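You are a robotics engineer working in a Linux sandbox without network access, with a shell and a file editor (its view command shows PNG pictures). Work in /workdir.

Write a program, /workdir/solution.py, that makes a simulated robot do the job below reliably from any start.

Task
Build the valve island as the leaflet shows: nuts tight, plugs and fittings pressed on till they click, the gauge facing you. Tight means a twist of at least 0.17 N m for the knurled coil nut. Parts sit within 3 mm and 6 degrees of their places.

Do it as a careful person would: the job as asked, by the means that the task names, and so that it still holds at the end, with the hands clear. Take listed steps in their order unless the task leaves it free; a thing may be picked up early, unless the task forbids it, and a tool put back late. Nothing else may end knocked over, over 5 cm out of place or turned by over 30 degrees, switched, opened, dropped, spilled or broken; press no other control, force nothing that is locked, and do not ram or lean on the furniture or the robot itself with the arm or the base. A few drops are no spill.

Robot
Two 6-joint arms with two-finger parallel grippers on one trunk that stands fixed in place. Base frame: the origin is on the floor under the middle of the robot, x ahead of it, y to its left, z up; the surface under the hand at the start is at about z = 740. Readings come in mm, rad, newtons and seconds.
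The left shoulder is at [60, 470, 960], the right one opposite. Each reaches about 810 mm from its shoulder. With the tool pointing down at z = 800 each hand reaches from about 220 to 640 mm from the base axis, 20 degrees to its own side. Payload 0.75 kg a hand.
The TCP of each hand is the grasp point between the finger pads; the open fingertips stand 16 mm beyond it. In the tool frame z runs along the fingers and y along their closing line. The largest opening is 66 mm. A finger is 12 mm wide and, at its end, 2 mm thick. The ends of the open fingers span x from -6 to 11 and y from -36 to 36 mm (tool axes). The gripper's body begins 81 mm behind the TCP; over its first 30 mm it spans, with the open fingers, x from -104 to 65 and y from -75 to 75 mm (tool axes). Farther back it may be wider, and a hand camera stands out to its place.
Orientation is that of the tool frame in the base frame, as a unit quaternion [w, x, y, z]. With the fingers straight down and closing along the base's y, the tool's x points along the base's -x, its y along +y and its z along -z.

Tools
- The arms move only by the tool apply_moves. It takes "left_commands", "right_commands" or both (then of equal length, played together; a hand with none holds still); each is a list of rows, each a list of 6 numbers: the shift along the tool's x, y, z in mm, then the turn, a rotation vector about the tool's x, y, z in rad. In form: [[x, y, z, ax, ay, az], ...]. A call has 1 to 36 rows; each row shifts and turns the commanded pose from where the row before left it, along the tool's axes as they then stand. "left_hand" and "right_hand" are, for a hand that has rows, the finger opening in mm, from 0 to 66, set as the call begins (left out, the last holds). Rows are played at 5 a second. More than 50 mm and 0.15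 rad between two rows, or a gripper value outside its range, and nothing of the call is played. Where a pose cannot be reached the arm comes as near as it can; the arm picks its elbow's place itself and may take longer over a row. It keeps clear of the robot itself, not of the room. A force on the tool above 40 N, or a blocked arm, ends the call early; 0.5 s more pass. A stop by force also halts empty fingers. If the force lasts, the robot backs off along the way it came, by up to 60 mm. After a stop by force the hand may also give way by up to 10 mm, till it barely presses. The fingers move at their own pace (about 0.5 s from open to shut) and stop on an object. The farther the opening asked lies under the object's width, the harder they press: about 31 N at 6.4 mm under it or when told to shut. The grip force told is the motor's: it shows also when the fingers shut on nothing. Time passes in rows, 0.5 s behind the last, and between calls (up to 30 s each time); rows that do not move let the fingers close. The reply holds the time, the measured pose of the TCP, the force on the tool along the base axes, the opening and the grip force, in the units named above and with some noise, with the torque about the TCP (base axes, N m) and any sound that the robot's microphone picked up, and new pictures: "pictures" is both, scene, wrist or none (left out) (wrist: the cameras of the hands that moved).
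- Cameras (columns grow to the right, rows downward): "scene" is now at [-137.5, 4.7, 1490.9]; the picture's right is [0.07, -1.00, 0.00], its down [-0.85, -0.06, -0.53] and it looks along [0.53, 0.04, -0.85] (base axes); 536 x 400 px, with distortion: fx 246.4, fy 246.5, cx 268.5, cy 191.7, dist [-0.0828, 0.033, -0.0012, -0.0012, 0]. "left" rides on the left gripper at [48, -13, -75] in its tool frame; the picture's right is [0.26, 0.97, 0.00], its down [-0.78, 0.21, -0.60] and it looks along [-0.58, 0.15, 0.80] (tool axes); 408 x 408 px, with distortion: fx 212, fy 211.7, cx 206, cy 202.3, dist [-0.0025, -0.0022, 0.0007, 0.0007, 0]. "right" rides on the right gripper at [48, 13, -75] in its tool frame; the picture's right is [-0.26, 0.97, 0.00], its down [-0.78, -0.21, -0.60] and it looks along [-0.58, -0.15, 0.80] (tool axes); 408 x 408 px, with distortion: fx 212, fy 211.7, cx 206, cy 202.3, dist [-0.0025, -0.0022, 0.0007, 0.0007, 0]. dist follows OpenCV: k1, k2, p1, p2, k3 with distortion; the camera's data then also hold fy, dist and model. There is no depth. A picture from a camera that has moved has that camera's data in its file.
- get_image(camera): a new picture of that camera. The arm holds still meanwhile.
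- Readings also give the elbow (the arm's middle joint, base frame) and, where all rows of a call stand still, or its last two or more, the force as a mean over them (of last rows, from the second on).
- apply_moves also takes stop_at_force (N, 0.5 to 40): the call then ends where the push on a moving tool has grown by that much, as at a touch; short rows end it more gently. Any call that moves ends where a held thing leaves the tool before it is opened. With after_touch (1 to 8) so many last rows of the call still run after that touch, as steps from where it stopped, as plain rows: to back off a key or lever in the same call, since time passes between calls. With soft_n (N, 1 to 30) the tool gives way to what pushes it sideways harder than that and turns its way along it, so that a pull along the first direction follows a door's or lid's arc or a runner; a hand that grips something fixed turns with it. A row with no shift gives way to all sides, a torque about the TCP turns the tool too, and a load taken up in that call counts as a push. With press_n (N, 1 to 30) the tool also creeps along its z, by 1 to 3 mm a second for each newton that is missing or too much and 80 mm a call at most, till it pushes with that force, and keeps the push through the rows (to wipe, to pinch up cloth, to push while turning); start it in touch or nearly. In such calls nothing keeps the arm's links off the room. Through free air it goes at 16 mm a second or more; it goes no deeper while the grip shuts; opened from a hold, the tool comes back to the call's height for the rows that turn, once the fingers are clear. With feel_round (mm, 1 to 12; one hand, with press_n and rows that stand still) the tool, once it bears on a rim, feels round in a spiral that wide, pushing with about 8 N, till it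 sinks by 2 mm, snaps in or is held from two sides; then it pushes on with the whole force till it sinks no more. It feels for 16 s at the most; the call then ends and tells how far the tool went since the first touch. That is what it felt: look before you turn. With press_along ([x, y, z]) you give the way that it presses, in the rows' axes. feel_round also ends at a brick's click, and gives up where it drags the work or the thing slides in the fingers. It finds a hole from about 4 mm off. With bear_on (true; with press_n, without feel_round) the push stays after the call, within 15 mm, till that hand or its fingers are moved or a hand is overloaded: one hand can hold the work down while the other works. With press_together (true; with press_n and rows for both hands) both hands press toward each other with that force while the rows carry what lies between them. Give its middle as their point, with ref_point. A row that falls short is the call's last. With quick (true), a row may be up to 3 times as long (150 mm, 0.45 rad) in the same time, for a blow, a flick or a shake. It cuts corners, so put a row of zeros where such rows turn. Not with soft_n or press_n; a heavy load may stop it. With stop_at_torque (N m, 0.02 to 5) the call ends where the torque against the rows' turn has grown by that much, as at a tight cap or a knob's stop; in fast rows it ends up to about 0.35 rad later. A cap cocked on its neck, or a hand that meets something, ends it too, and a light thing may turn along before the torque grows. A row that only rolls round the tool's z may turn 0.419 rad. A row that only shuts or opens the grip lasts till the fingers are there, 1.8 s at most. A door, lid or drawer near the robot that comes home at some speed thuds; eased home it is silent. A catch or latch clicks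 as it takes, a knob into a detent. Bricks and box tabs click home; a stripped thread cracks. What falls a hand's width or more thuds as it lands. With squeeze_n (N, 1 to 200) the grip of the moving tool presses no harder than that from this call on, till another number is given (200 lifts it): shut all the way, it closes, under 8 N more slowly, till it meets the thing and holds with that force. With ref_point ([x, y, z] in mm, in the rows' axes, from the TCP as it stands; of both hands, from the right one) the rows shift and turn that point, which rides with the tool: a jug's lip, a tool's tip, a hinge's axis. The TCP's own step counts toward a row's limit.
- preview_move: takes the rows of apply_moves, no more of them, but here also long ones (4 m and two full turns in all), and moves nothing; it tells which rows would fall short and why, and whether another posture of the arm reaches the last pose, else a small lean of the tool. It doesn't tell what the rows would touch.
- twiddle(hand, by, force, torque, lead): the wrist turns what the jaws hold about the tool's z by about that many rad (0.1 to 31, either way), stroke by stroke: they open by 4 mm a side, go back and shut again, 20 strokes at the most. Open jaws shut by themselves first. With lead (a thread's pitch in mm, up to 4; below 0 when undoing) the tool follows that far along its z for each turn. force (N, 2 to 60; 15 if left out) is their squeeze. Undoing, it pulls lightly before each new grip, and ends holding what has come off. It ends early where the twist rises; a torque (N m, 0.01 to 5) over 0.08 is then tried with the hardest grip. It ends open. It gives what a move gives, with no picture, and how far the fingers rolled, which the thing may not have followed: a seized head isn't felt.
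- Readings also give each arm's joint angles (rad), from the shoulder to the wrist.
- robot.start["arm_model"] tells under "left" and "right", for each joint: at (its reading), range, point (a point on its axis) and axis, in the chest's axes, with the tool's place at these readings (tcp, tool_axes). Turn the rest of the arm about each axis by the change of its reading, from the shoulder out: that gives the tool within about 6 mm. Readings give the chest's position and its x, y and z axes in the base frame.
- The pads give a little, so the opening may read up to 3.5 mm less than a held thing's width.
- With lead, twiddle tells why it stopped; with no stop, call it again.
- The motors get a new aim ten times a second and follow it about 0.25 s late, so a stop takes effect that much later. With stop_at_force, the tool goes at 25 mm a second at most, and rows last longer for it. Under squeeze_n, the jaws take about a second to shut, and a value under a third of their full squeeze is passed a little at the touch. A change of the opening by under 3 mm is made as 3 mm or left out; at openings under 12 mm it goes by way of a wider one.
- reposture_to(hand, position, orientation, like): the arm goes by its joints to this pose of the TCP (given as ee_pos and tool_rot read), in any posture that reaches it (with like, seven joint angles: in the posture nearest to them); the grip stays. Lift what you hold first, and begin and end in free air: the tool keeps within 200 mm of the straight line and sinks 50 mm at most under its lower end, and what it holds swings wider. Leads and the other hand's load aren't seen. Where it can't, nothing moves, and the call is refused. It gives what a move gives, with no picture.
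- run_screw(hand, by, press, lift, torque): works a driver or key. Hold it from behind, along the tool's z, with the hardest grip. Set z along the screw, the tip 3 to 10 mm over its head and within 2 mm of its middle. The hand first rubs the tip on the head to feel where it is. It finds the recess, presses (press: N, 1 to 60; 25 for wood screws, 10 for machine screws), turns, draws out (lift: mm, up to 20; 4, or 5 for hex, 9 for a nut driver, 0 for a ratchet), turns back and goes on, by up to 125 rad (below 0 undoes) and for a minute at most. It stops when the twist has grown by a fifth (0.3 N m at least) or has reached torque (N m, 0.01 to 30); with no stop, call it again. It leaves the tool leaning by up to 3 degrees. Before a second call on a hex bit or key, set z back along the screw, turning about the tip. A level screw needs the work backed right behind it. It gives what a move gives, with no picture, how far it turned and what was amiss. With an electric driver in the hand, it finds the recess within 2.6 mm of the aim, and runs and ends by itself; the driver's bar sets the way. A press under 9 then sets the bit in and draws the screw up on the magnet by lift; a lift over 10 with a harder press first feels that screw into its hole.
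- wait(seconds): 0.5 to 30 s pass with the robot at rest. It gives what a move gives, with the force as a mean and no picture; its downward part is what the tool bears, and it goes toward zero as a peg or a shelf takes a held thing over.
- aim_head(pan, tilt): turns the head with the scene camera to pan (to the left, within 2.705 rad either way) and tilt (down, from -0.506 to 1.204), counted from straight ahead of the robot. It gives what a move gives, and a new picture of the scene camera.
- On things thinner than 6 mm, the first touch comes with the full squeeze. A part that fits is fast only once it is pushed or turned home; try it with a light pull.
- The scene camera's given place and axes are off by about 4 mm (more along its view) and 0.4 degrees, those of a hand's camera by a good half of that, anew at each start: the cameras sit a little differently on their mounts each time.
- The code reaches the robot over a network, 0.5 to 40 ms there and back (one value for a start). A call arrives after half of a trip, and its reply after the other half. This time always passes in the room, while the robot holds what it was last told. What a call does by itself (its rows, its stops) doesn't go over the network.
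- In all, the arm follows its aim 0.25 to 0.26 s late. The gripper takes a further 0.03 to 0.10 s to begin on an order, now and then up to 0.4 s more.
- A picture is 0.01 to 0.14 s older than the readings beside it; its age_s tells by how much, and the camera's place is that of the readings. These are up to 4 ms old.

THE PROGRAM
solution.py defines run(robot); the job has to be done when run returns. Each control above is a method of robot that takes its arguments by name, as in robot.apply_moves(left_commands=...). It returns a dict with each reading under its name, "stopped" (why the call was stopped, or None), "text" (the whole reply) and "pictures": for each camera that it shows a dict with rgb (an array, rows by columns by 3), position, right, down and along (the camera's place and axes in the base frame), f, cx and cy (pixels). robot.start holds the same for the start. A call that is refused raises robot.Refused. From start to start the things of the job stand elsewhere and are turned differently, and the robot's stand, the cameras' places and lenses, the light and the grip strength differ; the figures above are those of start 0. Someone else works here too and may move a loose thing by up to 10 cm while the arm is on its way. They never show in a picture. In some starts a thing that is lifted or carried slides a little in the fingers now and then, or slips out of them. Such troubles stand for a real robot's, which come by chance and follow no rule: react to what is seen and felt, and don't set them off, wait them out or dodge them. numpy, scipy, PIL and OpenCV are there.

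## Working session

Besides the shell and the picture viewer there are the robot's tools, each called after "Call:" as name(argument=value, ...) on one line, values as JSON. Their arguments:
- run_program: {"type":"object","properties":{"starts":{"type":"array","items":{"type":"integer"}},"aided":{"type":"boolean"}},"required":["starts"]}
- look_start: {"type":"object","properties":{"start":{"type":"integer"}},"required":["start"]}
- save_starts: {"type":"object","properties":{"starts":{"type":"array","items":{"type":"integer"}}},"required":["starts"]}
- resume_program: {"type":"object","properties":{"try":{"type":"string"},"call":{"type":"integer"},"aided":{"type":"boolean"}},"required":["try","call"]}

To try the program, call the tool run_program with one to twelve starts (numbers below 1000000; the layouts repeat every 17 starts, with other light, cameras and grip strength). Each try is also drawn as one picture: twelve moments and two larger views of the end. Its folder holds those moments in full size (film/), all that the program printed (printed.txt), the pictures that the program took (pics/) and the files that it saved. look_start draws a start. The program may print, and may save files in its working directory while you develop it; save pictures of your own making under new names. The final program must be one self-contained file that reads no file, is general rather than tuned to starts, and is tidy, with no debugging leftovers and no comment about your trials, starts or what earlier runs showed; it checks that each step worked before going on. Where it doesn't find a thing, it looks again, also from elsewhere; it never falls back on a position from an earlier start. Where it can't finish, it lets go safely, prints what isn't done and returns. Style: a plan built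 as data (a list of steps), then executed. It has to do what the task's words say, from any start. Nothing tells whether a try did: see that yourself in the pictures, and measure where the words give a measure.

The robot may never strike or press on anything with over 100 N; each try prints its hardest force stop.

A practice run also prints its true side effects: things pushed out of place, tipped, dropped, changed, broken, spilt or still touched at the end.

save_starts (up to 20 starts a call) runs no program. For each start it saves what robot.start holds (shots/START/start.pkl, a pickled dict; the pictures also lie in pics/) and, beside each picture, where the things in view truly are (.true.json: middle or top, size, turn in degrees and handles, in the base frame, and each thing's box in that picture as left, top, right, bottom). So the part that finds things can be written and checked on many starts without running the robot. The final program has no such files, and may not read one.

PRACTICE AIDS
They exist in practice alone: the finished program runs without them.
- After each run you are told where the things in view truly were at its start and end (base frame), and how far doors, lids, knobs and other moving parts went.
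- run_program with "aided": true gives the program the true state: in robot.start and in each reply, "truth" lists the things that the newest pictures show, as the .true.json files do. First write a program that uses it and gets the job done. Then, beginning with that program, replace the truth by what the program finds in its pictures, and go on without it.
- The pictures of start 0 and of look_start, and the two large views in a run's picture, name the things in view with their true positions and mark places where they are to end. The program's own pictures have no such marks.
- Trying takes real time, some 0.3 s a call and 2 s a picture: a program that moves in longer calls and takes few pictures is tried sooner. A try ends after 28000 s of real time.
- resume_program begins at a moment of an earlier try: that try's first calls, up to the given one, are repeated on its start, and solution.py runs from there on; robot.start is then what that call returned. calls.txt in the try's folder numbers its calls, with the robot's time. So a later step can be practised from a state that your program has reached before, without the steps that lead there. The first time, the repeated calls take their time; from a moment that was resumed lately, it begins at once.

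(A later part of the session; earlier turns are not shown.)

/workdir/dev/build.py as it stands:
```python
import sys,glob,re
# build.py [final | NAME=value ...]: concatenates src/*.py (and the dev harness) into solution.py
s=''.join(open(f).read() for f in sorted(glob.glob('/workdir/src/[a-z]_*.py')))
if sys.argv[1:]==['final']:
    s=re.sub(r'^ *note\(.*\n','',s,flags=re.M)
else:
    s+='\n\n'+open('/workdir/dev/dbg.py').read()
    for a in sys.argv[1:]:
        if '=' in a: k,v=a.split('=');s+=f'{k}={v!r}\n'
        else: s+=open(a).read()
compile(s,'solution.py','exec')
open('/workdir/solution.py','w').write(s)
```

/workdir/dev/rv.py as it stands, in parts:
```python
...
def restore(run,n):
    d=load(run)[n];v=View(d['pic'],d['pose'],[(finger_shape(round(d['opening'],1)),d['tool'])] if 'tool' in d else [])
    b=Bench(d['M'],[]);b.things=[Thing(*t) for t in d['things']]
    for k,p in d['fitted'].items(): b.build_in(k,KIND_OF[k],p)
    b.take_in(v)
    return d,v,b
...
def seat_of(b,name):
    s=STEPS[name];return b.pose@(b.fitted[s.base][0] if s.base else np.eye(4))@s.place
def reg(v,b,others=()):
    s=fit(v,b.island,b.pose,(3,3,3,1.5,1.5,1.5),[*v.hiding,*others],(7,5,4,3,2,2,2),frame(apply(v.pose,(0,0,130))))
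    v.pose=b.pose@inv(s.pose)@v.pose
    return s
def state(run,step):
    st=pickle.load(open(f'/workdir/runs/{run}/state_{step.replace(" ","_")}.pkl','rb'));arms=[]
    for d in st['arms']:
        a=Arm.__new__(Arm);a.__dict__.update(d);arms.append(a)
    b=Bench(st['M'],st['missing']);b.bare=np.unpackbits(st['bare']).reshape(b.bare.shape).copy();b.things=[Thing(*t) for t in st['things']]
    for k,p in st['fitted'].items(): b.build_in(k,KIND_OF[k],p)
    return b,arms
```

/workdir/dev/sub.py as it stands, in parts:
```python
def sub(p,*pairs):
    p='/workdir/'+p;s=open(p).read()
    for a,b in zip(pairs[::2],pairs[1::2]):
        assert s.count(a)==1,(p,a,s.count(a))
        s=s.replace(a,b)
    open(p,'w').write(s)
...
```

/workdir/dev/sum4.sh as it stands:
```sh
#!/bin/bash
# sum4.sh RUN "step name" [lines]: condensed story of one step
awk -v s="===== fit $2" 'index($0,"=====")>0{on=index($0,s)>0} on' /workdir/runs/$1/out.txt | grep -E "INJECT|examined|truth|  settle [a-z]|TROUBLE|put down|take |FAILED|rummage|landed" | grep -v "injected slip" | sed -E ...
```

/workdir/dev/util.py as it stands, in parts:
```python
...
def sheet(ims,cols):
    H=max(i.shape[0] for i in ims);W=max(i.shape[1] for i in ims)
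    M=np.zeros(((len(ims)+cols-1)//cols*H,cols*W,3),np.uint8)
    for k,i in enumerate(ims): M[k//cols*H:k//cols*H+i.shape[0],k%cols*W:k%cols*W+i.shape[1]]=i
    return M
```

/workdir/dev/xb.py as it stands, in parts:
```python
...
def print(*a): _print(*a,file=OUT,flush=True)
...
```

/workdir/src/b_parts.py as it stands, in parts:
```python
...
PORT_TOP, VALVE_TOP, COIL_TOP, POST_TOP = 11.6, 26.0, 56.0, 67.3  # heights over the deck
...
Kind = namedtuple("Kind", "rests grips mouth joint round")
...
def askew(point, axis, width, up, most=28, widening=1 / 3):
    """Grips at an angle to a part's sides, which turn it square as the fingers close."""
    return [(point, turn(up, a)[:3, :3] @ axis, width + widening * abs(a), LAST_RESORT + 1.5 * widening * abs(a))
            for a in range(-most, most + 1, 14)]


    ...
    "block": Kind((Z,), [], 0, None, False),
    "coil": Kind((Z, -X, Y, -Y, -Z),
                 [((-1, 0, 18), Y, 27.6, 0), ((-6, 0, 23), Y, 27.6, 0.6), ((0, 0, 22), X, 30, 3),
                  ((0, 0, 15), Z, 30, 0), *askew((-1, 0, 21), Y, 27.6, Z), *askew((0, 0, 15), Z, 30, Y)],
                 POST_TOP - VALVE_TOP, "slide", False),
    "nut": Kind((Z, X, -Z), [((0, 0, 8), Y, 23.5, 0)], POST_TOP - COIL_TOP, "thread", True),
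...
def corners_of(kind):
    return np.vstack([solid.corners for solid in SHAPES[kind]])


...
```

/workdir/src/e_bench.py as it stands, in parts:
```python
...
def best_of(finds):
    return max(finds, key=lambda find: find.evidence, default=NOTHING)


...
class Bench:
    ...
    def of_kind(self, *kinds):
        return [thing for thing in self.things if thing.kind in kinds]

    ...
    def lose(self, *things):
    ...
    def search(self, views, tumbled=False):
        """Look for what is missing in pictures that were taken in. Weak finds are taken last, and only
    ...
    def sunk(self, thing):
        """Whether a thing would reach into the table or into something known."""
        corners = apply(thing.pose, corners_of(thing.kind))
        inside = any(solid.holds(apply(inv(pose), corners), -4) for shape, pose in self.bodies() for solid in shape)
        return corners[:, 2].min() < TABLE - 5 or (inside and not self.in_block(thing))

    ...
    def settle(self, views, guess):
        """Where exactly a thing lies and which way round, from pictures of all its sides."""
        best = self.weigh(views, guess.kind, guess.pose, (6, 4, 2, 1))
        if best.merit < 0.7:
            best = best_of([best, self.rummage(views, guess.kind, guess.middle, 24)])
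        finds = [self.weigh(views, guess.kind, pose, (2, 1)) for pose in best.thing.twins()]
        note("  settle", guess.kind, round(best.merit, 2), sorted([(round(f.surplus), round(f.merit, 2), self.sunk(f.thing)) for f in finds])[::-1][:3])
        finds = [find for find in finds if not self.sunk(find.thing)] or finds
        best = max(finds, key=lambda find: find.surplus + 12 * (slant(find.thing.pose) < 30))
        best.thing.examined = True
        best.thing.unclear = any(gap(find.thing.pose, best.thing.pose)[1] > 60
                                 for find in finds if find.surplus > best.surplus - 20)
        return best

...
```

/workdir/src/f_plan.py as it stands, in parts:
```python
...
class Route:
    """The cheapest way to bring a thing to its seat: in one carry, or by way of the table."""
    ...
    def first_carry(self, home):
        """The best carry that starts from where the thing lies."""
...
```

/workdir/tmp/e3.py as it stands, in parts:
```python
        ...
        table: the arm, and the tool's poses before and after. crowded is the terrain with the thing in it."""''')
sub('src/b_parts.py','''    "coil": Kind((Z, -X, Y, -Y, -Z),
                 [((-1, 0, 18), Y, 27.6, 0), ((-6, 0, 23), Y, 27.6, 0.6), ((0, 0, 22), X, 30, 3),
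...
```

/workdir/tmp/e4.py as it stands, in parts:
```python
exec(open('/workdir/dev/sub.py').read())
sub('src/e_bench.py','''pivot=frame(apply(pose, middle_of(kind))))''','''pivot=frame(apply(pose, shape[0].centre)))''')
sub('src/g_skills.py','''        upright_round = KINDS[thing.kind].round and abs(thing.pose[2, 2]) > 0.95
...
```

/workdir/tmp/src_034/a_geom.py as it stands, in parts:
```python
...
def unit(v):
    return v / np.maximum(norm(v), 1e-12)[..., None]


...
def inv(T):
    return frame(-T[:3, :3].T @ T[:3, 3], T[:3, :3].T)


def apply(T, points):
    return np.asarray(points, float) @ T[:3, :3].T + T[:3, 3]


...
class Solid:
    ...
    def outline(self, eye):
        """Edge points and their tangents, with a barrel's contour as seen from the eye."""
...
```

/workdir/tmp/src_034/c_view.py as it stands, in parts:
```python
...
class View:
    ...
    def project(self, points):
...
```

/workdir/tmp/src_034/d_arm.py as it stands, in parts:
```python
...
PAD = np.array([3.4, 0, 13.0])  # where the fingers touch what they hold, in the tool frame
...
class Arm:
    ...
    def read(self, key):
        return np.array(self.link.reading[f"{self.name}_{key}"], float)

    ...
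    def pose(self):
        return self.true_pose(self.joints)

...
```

Call:
run_program(starts=[15,17,18,21,26,28,29,30], aided=true)

```text
start 15: the program ran to its end; ended at 2912 s after 1548 calls; force stops 0; side effects: none; picture: runs/036_start15/film.png
truly, at the start (base frame, mm): blue valve middle [408.0, 20.0, 753.0], turned -76.0 degrees; solenoid coil middle [614.0, 264.0, 755.0], turned -120.0 degrees; green valve middle [486.0, 283.0, 753.0], turned -108.0 degrees; solenoid coil middle [495.0, 91.0, 755.0], turned -116.0 degrees; red valve middle [456.0, 166.0, 753.0], turned -104.0 degrees; solenoid coil middle [580.0, 123.0, 755.0], turned -113.0 degrees; knurled coil nut middle [447.0, -230.0, 748.0], turned 79.0 degrees; coil plug middle [489.0, -140.0, 754.0], turned -83.0 degrees; knurled coil nut middle [367.0, -200.0, 748.0], turned 119.0 degrees; coil plug middle [479.0, -285.0, 754.0], turned -123.0 degrees; knurled coil nut middle [346.0, -276.0, 748.0], turned 92.0 degrees; coil plug middle [496.0, -340.0, 754.0], turned -121.0 degrees; bronze silencer middle [600.0, -278.0, 770.0], turned -93.0 degrees; bronze silencer middle [596.0, -348.0, 770.0], turned -93.0 degrees; stem elbow middle [655.0, -287.0, 765.0], turned -93.0 degrees; pressure gauge middle [652.0, -351.0, 778.0], turned -93.0 degrees
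truly, at the end (base frame, mm): blue valve middle [577.0, 3.0, 781.0], turned -90.0 degrees; solenoid coil middle [575.0, -52.0, 809.0], turned -89.0 degrees; green valve middle [577.0, -52.0, 781.0], turned -90.0 degrees; solenoid coil middle [484.0, 9.0, 753.0], turned -61.0 degrees; red valve middle [577.0, -108.0, 781.0], turned -90.0 degrees; solenoid coil middle [576.0, 3.0, 809.0], turned -91.0 degrees; knurled coil nut middle [591.0, -52.0, 840.0], turned 166.0 degrees; coil plug middle [553.0, -53.0, 819.0], turned -91.0 degrees; knurled coil nut middle [591.0, 2.0, 840.0], turned 14.0 degrees; coil plug middle [553.0, 3.0, 819.0], turned -91.0 degrees; knurled coil nut middle [591.0, -108.0, 840.0], turned -68.0 degrees; coil plug middle [460.0, -328.0, 754.0], turned -120.0 degrees; bronze silencer middle [555.0, 52.0, 791.0], turned 144.0 degrees; bronze silencer middle [599.0, 52.0, 791.0], turned -128.0 degrees; stem elbow middle [551.0, -164.0, 786.0], turned -88.0 degrees; pressure gauge middle [603.0, -157.0, 800.0], turned -89.0 degrees
FAILED red coil fit red coil: no hand can bring the coil to its place
The valve island is built.

start 17: the program ran to its end; ended at 2532 s after 1454 calls; force stops 0; side effects: none; picture: runs/036_start17/film.png
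truly, at the start (base frame, mm): blue valve middle [379.0, 102.0, 753.0], turned -88.0 degrees; solenoid coil middle [624.0, 258.0, 755.0], turned -58.0 degrees; green valve middle [394.0, 237.0, 753.0], turned -106.0 degrees; solenoid coil middle [471.0, 71.0, 755.0], turned -78.0 degrees; red valve middle [377.0, 147.0, 753.0], turned -90.0 degrees; solenoid coil middle [585.0, 139.0, 755.0], turned -113.0 degrees; knurled coil nut middle [397.0, -219.0, 748.0], turned 121.0 degrees; coil plug middle [464.0, -199.0, 754.0], turned -125.0 degrees; knurled coil nut middle [477.0, -314.0, 748.0], turned 72.0 degrees; coil plug middle [527.0, -311.0, 754.0], turned -113.0 degrees; knurled coil nut middle [445.0, -249.0, 748.0], turned 88.0 degrees; coil plug middle [499.0, -247.0, 754.0], turned -75.0 degrees; bronze silencer middle [605.0, -249.0, 770.0], turned -68.0 degrees; bronze silencer middle [631.0, -315.0, 770.0], turned -68.0 degrees; stem elbow middle [660.0, -235.0, 765.0], turned -68.0 degrees; pressure gauge middle [683.0, -294.0, 778.0], turned -68.0 degrees
truly, at the end (base frame, mm): blue valve middle [577.0, 3.0, 781.0], turned -90.0 degrees; solenoid coil middle [576.0, -107.0, 809.0], turned -90.0 degrees; green valve middle [577.0, -52.0, 781.0], turned -90.0 degrees; solenoid coil middle [575.0, 2.0, 809.0], turned -90.0 degrees; red valve middle [577.0, -107.0, 781.0], turned -90.0 degrees; solenoid coil middle [576.0, -52.0, 809.0], turned -90.0 degrees; knurled coil nut middle [591.0, 3.0, 840.0], turned 20.0 degrees; coil plug middle [553.0, -107.0, 819.0], turned -89.0 degrees; knurled coil nut middle [591.0, -107.0, 840.0], turned 82.0 degrees; coil plug middle [553.0, 2.0, 819.0], turned -89.0 degrees; knurled coil nut middle [591.0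, -52.0, 840.0], turned -7.0 degrees; coil plug middle [553.0, -52.0, 819.0], turned -90.0 degrees; bronze silencer middle [599.0, 53.0, 791.0], turned 106.0 degrees; bronze silencer middle [555.0, 53.0, 791.0], turned -40.0 degrees; stem elbow middle [551.0, -164.0, 786.0], turned -89.0 degrees; pressure gauge middle [603.0, -157.0, 800.0], turned -90.0 degrees
The valve island is built.

start 18: the program ran to its end; ended at 2706 s after 1554 calls; force stops 0; side effects: none; picture: runs/036_start18/film.png
truly, at the start (base frame, mm): blue valve middle [479.0, 92.0, 753.0], turned -80.0 degrees; solenoid coil middle [474.0, 220.0, 755.0], turned -80.0 degrees; green valve middle [445.0, 284.0, 753.0], turned -108.0 degrees; solenoid coil middle [658.0, 199.0, 755.0], turned -123.0 degrees; red valve middle [363.0, 74.0, 753.0], turned -112.0 degrees; solenoid coil middle [565.0, 182.0, 755.0], turned -72.0 degrees; knurled coil nut middle [472.0, -158.0, 748.0], turned 124.0 degrees; coil plug middle [407.0, -117.0, 754.0], turned -52.0 degrees; knurled coil nut middle [432.0, -252.0, 748.0], turned 54.0 degrees; coil plug middle [483.0, -305.0, 754.0], turned -85.0 degrees; knurled coil nut middle [407.0, -354.0, 748.0], turned 116.0 degrees; coil plug middle [517.0, -249.0, 754.0], turned -80.0 degrees; bronze silencer middle [599.0, -267.0, 770.0], turned -69.0 degrees; bronze silencer middle [624.0, -332.0, 770.0], turned -69.0 degrees; stem elbow middle [654.0, -253.0, 765.0], turned -69.0 degrees; pressure gauge middle [676.0, -313.0, 778.0], turned -69.0 degrees
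truly, at the end (base frame, mm): blue valve middle [577.0, 2.0, 781.0], turned -90.0 degrees; solenoid coil middle [575.0, -52.0, 809.0], turned -91.0 degrees; green valve middle [577.0, -52.0, 781.0], turned -90.0 degrees; solenoid coil middle [576.0, -107.0, 809.0], turned -90.0 degrees; red valve middle [577.0, -107.0, 781.0], turned -90.0 degrees; solenoid coil middle [575.0, 3.0, 809.0], turned -91.0 degrees; knurled coil nut middle [591.0, -107.0, 840.0], turned 168.0 degrees; coil plug middle [553.0, -52.0, 819.0], turned -90.0 degrees; knurled coil nut middle [591.0, 3.0, 840.0], turned -50.0 degrees; coil plug middle [553.0, 3.0, 819.0], turned -90.0 degrees; knurled coil nut middle [591.0, -53.0, 840.0], turned 23.0 degrees; coil plug middle [553.0, -107.0, 819.0], turned -90.0 degrees; bronze silencer middle [599.0, 52.0, 791.0], turned 104.0 degrees; bronze silencer middle [555.0, 53.0, 791.0], turned 10.0 degrees; stem elbow middle [551.0, -164.0, 786.0], turned -89.0 degrees; pressure gauge middle [603.0, -158.0, 800.0], turned -90.0 degrees
The valve island is built.

start 21: the program ran to its end; ended at 2902 s after 1552 calls; force stops 0; side effects: none; picture: runs/036_start21/film.png
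truly, at the start (base frame, mm): blue valve middle [374.0, 10.0, 753.0], turned -128.0 degrees; solenoid coil middle [591.0, 266.0, 755.0], turned -89.0 degrees; green valve middle [503.0, 253.0, 753.0], turned -68.0 degrees; solenoid coil middle [508.0, 173.0, 755.0], turned -102.0 degrees; red valve middle [455.0, 107.0, 753.0], turned -123.0 degrees; solenoid coil middle [623.0, 109.0, 755.0], turned -96.0 degrees; knurled coil nut middle [418.0, -127.0, 748.0], turned 110.0 degrees; coil plug middle [491.0, -116.0, 754.0], turned -75.0 degrees; knurled coil nut middle [331.0, -194.0, 748.0], turned 72.0 degrees; coil plug middle [431.0, -287.0, 754.0], turned -97.0 degrees; knurled coil nut middle [434.0, -229.0, 748.0], turned 86.0 degrees; coil plug middle [469.0, -334.0, 754.0], turned -104.0 degrees; bronze silencer middle [593.0, -284.0, 770.0], turned -76.0 degrees; bronze silencer middle [610.0, -352.0, 770.0], turned -76.0 degrees; stem elbow middle [649.0, -277.0, 765.0], turned -76.0 degrees; pressure gauge middle [664.0, -338.0, 778.0], turned -76.0 degrees
truly, at the end (base frame, mm): blue valve middle [577.0, 3.0, 781.0], turned -90.0 degrees; solenoid coil middle [576.0, 3.0, 809.0], turned -90.0 degrees; green valve middle [577.0, -52.0, 781.0], turned -90.0 degrees; solenoid coil middle [576.0, -52.0, 809.0], turned -90.0 degrees; red valve middle [577.0, -108.0, 781.0], turned -90.0 degrees; solenoid coil middle [659.0, 45.0, 754.0], turned -18.0 degrees; knurled coil nut middle [591.0, 2.0, 840.0], turned -1.0 degrees; coil plug middle [553.0, -52.0, 819.0], turned -90.0 degrees; knurled coil nut middle [591.0, -52.0, 840.0], turned 148.0 degrees; coil plug middle [553.0, 3.0, 819.0], turned -89.0 degrees; knurled coil nut middle [591.0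, -108.0, 840.0], turned -15.0 degrees; coil plug middle [469.0, -334.0, 754.0], turned -104.0 degrees; bronze silencer middle [599.0, 52.0, 791.0], turned 103.0 degrees; bronze silencer middle [555.0, 52.0, 791.0], turned 14.0 degrees; stem elbow middle [551.0, -164.0, 786.0], turned -90.0 degrees; pressure gauge middle [603.0, -157.0, 800.0], turned -90.0 degrees
FAILED red coil fit red coil: no hand can bring the coil to its place
The valve island is built.

start 26: the program ran to its end; ended at 2475 s after 1441 calls; force stops 0; side effects: none; picture: runs/036_start26/film.png
truly, at the start (base frame, mm): blue valve middle [503.0, 100.0, 753.0], turned -129.0 degrees; solenoid coil middle [578.0, 281.0, 755.0], turned -88.0 degrees; green valve middle [449.0, 271.0, 753.0], turned -99.0 degrees; solenoid coil middle [595.0, 210.0, 755.0], turned -98.0 degrees; red valve middle [398.0, 83.0, 753.0], turned -100.0 degrees; solenoid coil middle [597.0, 143.0, 755.0], turned -87.0 degrees; knurled coil nut middle [369.0, -194.0, 748.0], turned 90.0 degrees; coil plug middle [426.0, -196.0, 754.0], turned -111.0 degrees; knurled coil nut middle [424.0, -276.0, 748.0], turned 99.0 degrees; coil plug middle [502.0, -287.0, 754.0], turned -98.0 degrees; knurled coil nut middle [415.0, -334.0, 748.0], turned 92.0 degrees; coil plug middle [549.0, -338.0, 754.0], turned -78.0 degrees; bronze silencer middle [626.0, -265.0, 770.0], turned -99.0 degrees; bronze silencer middle [615.0, -334.0, 770.0], turned -99.0 degrees; stem elbow middle [680.0, -280.0, 765.0], turned -99.0 degrees; pressure gauge middle [670.0, -343.0, 778.0], turned -99.0 degrees
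truly, at the end (base frame, mm): blue valve middle [577.0, 3.0, 781.0], turned -89.0 degrees; solenoid coil middle [576.0, -52.0, 809.0], turned -91.0 degrees; green valve middle [577.0, -52.0, 781.0], turned -90.0 degrees; solenoid coil middle [575.0, -108.0, 809.0], turned -90.0 degrees; red valve middle [577.0, -107.0, 781.0], turned -90.0 degrees; solenoid coil middle [576.0, 2.0, 809.0], turned -90.0 degrees; knurled coil nut middle [591.0, 3.0, 840.0], turned 162.0 degrees; coil plug middle [553.0, 2.0, 819.0], turned -90.0 degrees; knurled coil nut middle [591.0, -107.0, 840.0], turned 1.0 degrees; coil plug middle [553.0, -52.0, 819.0], turned -91.0 degrees; knurled coil nut middle [591.0, -52.0, 840.0], turned -107.0 degrees; coil plug middle [553.0, -108.0, 819.0], turned -90.0 degrees; bronze silencer middle [555.0, 53.0, 791.0], turned -178.0 degrees; bronze silencer middle [599.0, 53.0, 791.0], turned 176.0 degrees; stem elbow middle [551.0, -164.0, 786.0], turned -90.0 degrees; pressure gauge middle [603.0, -157.0, 800.0], turned -89.0 degrees
The valve island is built.

start 28: the program ran to its end; ended at 2964 s after 1526 calls; force stops 0; side effects: none; picture: runs/036_start28/film.png
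truly, at the start (base frame, mm): blue valve middle [377.0, 0.0, 753.0], turned -126.0 degrees; solenoid coil middle [626.0, 259.0, 755.0], turned -74.0 degrees; green valve middle [388.0, 159.0, 753.0], turned -90.0 degrees; solenoid coil middle [675.0, 186.0, 755.0], turned -82.0 degrees; red valve middle [508.0, 243.0, 753.0], turned -78.0 degrees; solenoid coil middle [536.0, 123.0, 755.0], turned -64.0 degrees; knurled coil nut middle [368.0, -164.0, 748.0], turned 51.0 degrees; coil plug middle [468.0, -203.0, 754.0], turned -73.0 degrees; knurled coil nut middle [385.0, -288.0, 748.0], turned 60.0 degrees; coil plug middle [516.0, -300.0, 754.0], turned -116.0 degrees; knurled coil nut middle [446.0, -373.0, 748.0], turned 94.0 degrees; coil plug middle [489.0, -246.0, 754.0], turned -88.0 degrees; bronze silencer middle [592.0, -262.0, 770.0], turned -70.0 degrees; bronze silencer middle [617.0, -328.0, 770.0], turned -70.0 degrees; stem elbow middle [647.0, -249.0, 765.0], turned -70.0 degrees; pressure gauge middle [669.0, -308.0, 778.0], turned -70.0 degrees
truly, at the end (base frame, mm): blue valve middle [577.0, 2.0, 781.0], turned -90.0 degrees; solenoid coil middle [575.0, -52.0, 809.0], turned -91.0 degrees; green valve middle [577.0, -53.0, 781.0], turned -90.0 degrees; solenoid coil middle [576.0, -108.0, 809.0], turned -90.0 degrees; red valve middle [577.0, -108.0, 781.0], turned -90.0 degrees; solenoid coil middle [576.0, 2.0, 809.0], turned -90.0 degrees; knurled coil nut middle [591.0, -107.0, 840.0], turned 93.0 degrees; coil plug middle [553.0, -108.0, 819.0], turned -89.0 degrees; knurled coil nut middle [591.0, 3.0, 840.0], turned 136.0 degrees; coil plug middle [553.0, 2.0, 819.0], turned -89.0 degrees; knurled coil nut middle [591.0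, -53.0, 840.0], turned -164.0 degrees; coil plug middle [553.0, -52.0, 819.0], turned -91.0 degrees; bronze silencer middle [599.0, 52.0, 791.0], turned 5.0 degrees; bronze silencer middle [555.0, 52.0, 791.0], turned -153.0 degrees; stem elbow middle [551.0, -164.0, 786.0], turned -89.0 degrees; pressure gauge middle [761.0, -224.0, 750.0], turned -17.0 degrees
FAILED rear right gauge fit rear right gauge: no hand can bring the gauge to its place
The valve island is built.

start 29: the program ran to its end; ended at 2771 s after 1554 calls; force stops 0; side effects: none; picture: runs/036_start29/film.png
truly, at the start (base frame, mm): blue valve middle [427.0, 125.0, 753.0], turned -123.0 degrees; solenoid coil middle [588.0, 290.0, 755.0], turned -103.0 degrees; green valve middle [408.0, 252.0, 753.0], turned -122.0 degrees; solenoid coil middle [516.0, 143.0, 755.0], turned -97.0 degrees; red valve middle [503.0, 202.0, 753.0], turned -116.0 degrees; solenoid coil middle [595.0, 133.0, 755.0], turned -90.0 degrees; knurled coil nut middle [443.0, -188.0, 748.0], turned 67.0 degrees; coil plug middle [431.0, -108.0, 754.0], turned -82.0 degrees; knurled coil nut middle [386.0, -254.0, 748.0], turned 102.0 degrees; coil plug middle [517.0, -274.0, 754.0], turned -116.0 degrees; knurled coil nut middle [445.0, -281.0, 748.0], turned 88.0 degrees; coil plug middle [482.0, -355.0, 754.0], turned -89.0 degrees; bronze silencer middle [629.0, -264.0, 770.0], turned -99.0 degrees; bronze silencer middle [618.0, -333.0, 770.0], turned -99.0 degrees; stem elbow middle [683.0, -279.0, 765.0], turned -99.0 degrees; pressure gauge middle [674.0, -341.0, 778.0], turned -99.0 degrees
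truly, at the end (base frame, mm): blue valve middle [577.0, 3.0, 781.0], turned -90.0 degrees; solenoid coil middle [576.0, -107.0, 809.0], turned -91.0 degrees; green valve middle [577.0, -52.0, 781.0], turned -90.0 degrees; solenoid coil middle [576.0, -52.0, 809.0], turned -90.0 degrees; red valve middle [577.0, -107.0, 781.0], turned -90.0 degrees; solenoid coil middle [576.0, 3.0, 809.0], turned -90.0 degrees; knurled coil nut middle [591.0, -52.0, 840.0], turned -40.0 degrees; coil plug middle [553.0, -52.0, 819.0], turned -91.0 degrees; knurled coil nut middle [591.0, -107.0, 840.0], turned -7.0 degrees; coil plug middle [553.0, 3.0, 819.0], turned -90.0 degrees; knurled coil nut middle [591.0, 3.0, 840.0], turned 166.0 degrees; coil plug middle [553.0, -107.0, 819.0], turned -90.0 degrees; bronze silencer middle [555.0, 53.0, 791.0], turned -144.0 degrees; bronze silencer middle [599.0, 53.0, 791.0], turned 176.0 degrees; stem elbow middle [551.0, -164.0, 786.0], turned -90.0 degrees; pressure gauge middle [603.0, -157.0, 800.0], turned -89.0 degrees
The valve island is built.

start 30: the program ran to its end; ended at 2507 s after 1462 calls; force stops 0; side effects: none; picture: runs/036_start30/film.png
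truly, at the start (base frame, mm): blue valve middle [410.0, 76.0, 753.0], turned -89.0 degrees; solenoid coil middle [669.0, 291.0, 755.0], turned -95.0 degrees; green valve middle [460.0, 136.0, 753.0], turned -96.0 degrees; solenoid coil middle [587.0, 206.0, 755.0], turned -94.0 degrees; red valve middle [496.0, 228.0, 753.0], turned -120.0 degrees; solenoid coil middle [586.0, 149.0, 755.0], turned -113.0 degrees; knurled coil nut middle [364.0, -157.0, 748.0], turned 99.0 degrees; coil plug middle [467.0, -198.0, 754.0], turned -72.0 degrees; knurled coil nut middle [436.0, -256.0, 748.0], turned 68.0 degrees; coil plug middle [460.0, -322.0, 754.0], turned -52.0 degrees; knurled coil nut middle [404.0, -369.0, 748.0], turned 92.0 degrees; coil plug middle [527.0, -266.0, 754.0], turned -112.0 degrees; bronze silencer middle [618.0, -276.0, 770.0], turned -80.0 degrees; bronze silencer middle [631.0, -344.0, 770.0], turned -80.0 degrees; stem elbow middle [675.0, -272.0, 765.0], turned -80.0 degrees; pressure gauge middle [686.0, -335.0, 778.0], turned -80.0 degrees
truly, at the end (base frame, mm): blue valve middle [577.0, 3.0, 781.0], turned -90.0 degrees; solenoid coil middle [576.0, -108.0, 809.0], turned -90.0 degrees; green valve middle [577.0, -52.0, 781.0], turned -90.0 degrees; solenoid coil middle [576.0, 3.0, 809.0], turned -90.0 degrees; red valve middle [577.0, -108.0, 781.0], turned -90.0 degrees; solenoid coil middle [576.0, -52.0, 809.0], turned -91.0 degrees; knurled coil nut middle [591.0, -107.0, 840.0], turned 26.0 degrees; coil plug middle [553.0, -52.0, 819.0], turned -91.0 degrees; knurled coil nut middle [591.0, 2.0, 840.0], turned -30.0 degrees; coil plug middle [553.0, -108.0, 819.0], turned -90.0 degrees; knurled coil nut middle [591.0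, -53.0, 840.0], turned -141.0 degrees; coil plug middle [553.0, 3.0, 819.0], turned -90.0 degrees; bronze silencer middle [599.0, 52.0, 791.0], turned 93.0 degrees; bronze silencer middle [555.0, 53.0, 791.0], turned -50.0 degrees; stem elbow middle [551.0, -164.0, 786.0], turned -90.0 degrees; pressure gauge middle [603.0, -158.0, 800.0], turned -90.0 degrees
The valve island is built.
```

```bash
cd /workdir; dev/sum4.sh 036_start15 "red coil" 22; grep -h "shove" runs/036_*/out.txt | cut -c1-150; grep -h INJECT runs/036_start21/out.txt runs/036_start28/out.txt | grep -E "coil|gauge" | cut -c1-100; python tmp/p2.py "036_start15:blue nut:coil:red coil"
```

```text
p99 TROUBLE no hand can bring the coil to its place
p103 settle coil 0.77 [(463, 0.77, True_), (40, 0.52, True_), (38, 0.51, True_)]
p103 examined coil 0.77 (([476, 13, 751]), ([-0.5 , -0.01, -0.87]), 29)
p103 truth solenoid coil [484, 9.0, 753] tilt 150 heading 29
p103 TROUBLE no hand can bring the coil to its place
p107 settle coil 0.76 [(446, 0.76, True_), (65, 0.54, True_), (24, 0.51, True_)]
p107 examined coil 0.76 (([476, 13, 751]), ([-0.5 , -0.01, -0.87]), 29)
p107 truth solenoid coil [484, 9.0, 753] tilt 150 heading 29
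p107 TROUBLE no hand can bring the coil to its place
p111 settle coil 0.77 [(466, 0.77, True_), (93, 0.55, True_), (13, 0.53, True_)]
p111 examined coil 0.77 (([476 , 13, 752]), ([-0.5 , -0.01, -0.87]), 29)
p111 truth solenoid coil [484, 9.0, 753] tilt 150 heading 29
p111 TROUBLE no hand can bring the coil to its place
p115 settle coil 0.73 [(407, 0.73, True_), (70, 0.57, True_), (45, 0.53, True_)]
p115 examined coil 0.73 (([476, 13, 752]), ([-0.5 , -0.01, -0.87]), 29)
p115 truth solenoid coil [484, 9.0, 753] tilt 150 heading 29
p115 TROUBLE no hand can bring the coil to its place
p119 settle coil 0.76 [(443, 0.76, True_), (64, 0.54, True_), (29, 0.51, True_)]
p119 examined coil 0.76 (([476, 13 , 751]), ([-0.5 , -0.01, -0.87]), 29)
p119 truth solenoid coil [484, 9.0, 753] tilt 150 heading 29
p119 TROUBLE no hand can bring the coil to its place
p123 settle coil 0.77 [(468, 0.77, True_), (67, 0.53, True_), (42, 0.52, True_)]
[1354 p238 t2334 c244] shove gauge right [ 760.89 -277.63  751.42] [ 767.97 -323.36  747.6 ] [ 749.85 -255.74  747.6 ]
[399 p69 t683 c51] INJECT drop coil 7 14 [577.95  35.03 855.04]
[479 p83 t829 c68] INJECT drop coil 6 11 [420.18  53.73 759.05]
[1460 p271 t2688 c398] INJECT drop gauge 6 19 [ 569.96 -258.99  819.4 ]
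[345 p58 t588 c45] INJECT drop coil 4 15 [503.41  82.52 790.95]
[426 p72 t729 c60] INJECT drop coil 8 17 [425.87  76.68 758.09]
[527 p89 t906 c75] INJECT drop coil 8 18 [449.59  77.5  760.23]
[1325 p232 t2284 c213] INJECT drop gauge 4 19 [ 602.1  -273.43  809.13]
036_start15:blue nut:coil:red coil [495.33  23.35 757.24] inf inf remaining 10.0 6 s
   left reach 32 of 404 free 0
   right reach 110 of 404 free 0
```

```bash
cd /workdir && cat > tmp/t4.py <<'EOF'
exec(open('/workdir/dev/rv.py').read())
ims=[]
for n in (100,101,102):
    d,v,b=restore('036_start15',n);im=d['pic']['rgb'][...,::-1].copy();t=b.of_kind('coil')[0];pose=t.pose
    reg(v,b)
    im=cv2.resize(im,None,fx=2,fy=2)
    for s in t.shape:
        P=s.outline(apply(inv(pose),v.pose[:3,3]))[0]
        for p in v.project(apply(pose,P)): cv2.circle(im,np.int32(2*p+.5).tolist(),1,(0,0,255),-1)
    c=np.clip(np.int32(2*v.project(t.middle)),204,612);ims.append(im[c[1]-204:c[1]+204,c[0]-204:c[0]+204][::-1,::-1].copy());print(pose[2],apply(pose,corners_of('coil'))[:,2].min())
cv2.imwrite('/workdir/tmp/o.png',sheet(ims,3))
EOF
python tmp/t4.py
```

```text
[ -0.5   -0.01  -0.87 757.4 ] 723.8264970791992
[ -0.5   -0.01  -0.87 757.4 ] 723.8264970791992
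[ -0.5   -0.01  -0.87 757.4 ] 723.8264970791992
```

View /workdir/tmp/o.png

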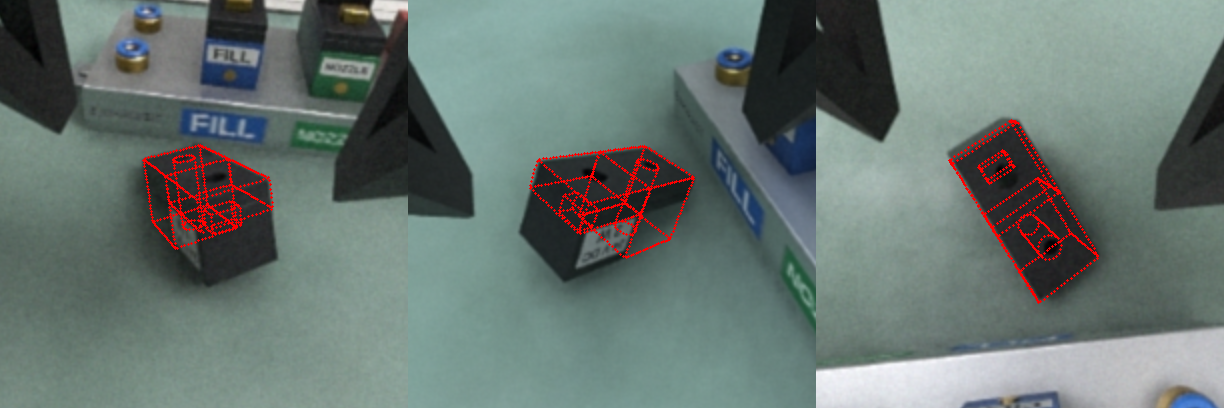

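```bash
cd /workdir && cat > tmp/e5.py <<'EOF'
exec(open('/workdir/dev/sub.py').read())
sub('src/b_parts.py','''    "coil": Kind((Z, -X, Y, -Y, -Z),
                 [((-1, 0, 18), Y, 27.6, 0), ((-6, 0, 23), Y, 27.6, 0.6), ((0, 0, 22), X, 30, 3),
                  ((0, 0, 15), Z, 30, 0), *askew((-1, 0, 21), Y, 27.6, Z), *askew((0, 0, 15), Z, 30, Y)],
                 POST_TOP - VALVE_TOP, "slide", False),''','''    "coil": Kind((Z, -X, Y, -Y, -Z, unit(0.6 * X - Z)),
                 [((-1, 0, 18), Y, 27.6, 0), ((-6, 0, 23), Y, 27.6, 0.6), ((0, 0, 9), Y, 27.6, 8),
                  ((0, 0, 22), X, 30, 3), ((0, 0, 15), Z, 30, 0), *askew((-1, 0, 21), Y, 27.6, Z),
                  *askew((0, 0, 15), Z, 30, Y)], POST_TOP - VALVE_TOP, "slide", False),''')
sub('src/e_bench.py','        if best.merit < 0.7:\n            best = best_of([best, self.rummage','        if best.merit < 0.7 or self.sunk(best.thing):\n            best = best_of([best, self.rummage')
EOF
python tmp/e5.py && python dev/build.py && cat > tmp/t5.py <<'EOF'
exec(open('/workdir/dev/rv.py').read())
views=[]
for n in (100,101,102,103):
    d,v,b=restore('036_start15',n);reg(v,b);views.append(v)
t=b.of_kind('coil')[0];b.lose(t)
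f=b.settle(views,t);print(f.merit,f.thing.middle,f.thing.pose[2])
b.search(views[:1],True);print([(t.middle,t.pose[2]) for t in b.of_kind('coil')])
B,arms=state('036_start15','fit blue nut');t=B.of_kind('coil')[0];t.pose=f.thing.pose;t0=time.time()
r=Route(B,arms,t,seat_of(B,'red coil'));c=r.first_carry(False);print(c.cost,apply(c.grasp,PAD),c.goal[2],time.time()-t0)
EOF
python tmp/t5.py | cut -c1-200
```

```text
lost coil
  rummage coil [480.86  17.24 752.  ] 0.88 (array([477.45,  12.47, 751.22]), 150)
  settle coil 0.88 [(781, np.float64(0.91), False), (381, np.float64(0.67), np.True_), (209, np.float64(0.59), np.True_)]
0.910169793590616 [477.45  12.48 751.22] [  0.5    0.01  -0.87 772.01]
  match coil 0.79 (array([470.21,  10.89, 774.3 ]), -152, 149)
[(array([475.16,  13.74, 753.43]), array([  0.51,   0.01,  -0.86, 774.3 ]))]
28.022685107877685 [-1.  0. 18.] [ -0.     0.    -1.   770.15] 8.20684289932251
```

```bash
cd /workdir && python dev/build.py && rm -rf tmp/src_037 && cp -r src tmp/src_037 && grep -c INJECT solution.py
```

```text
0
```

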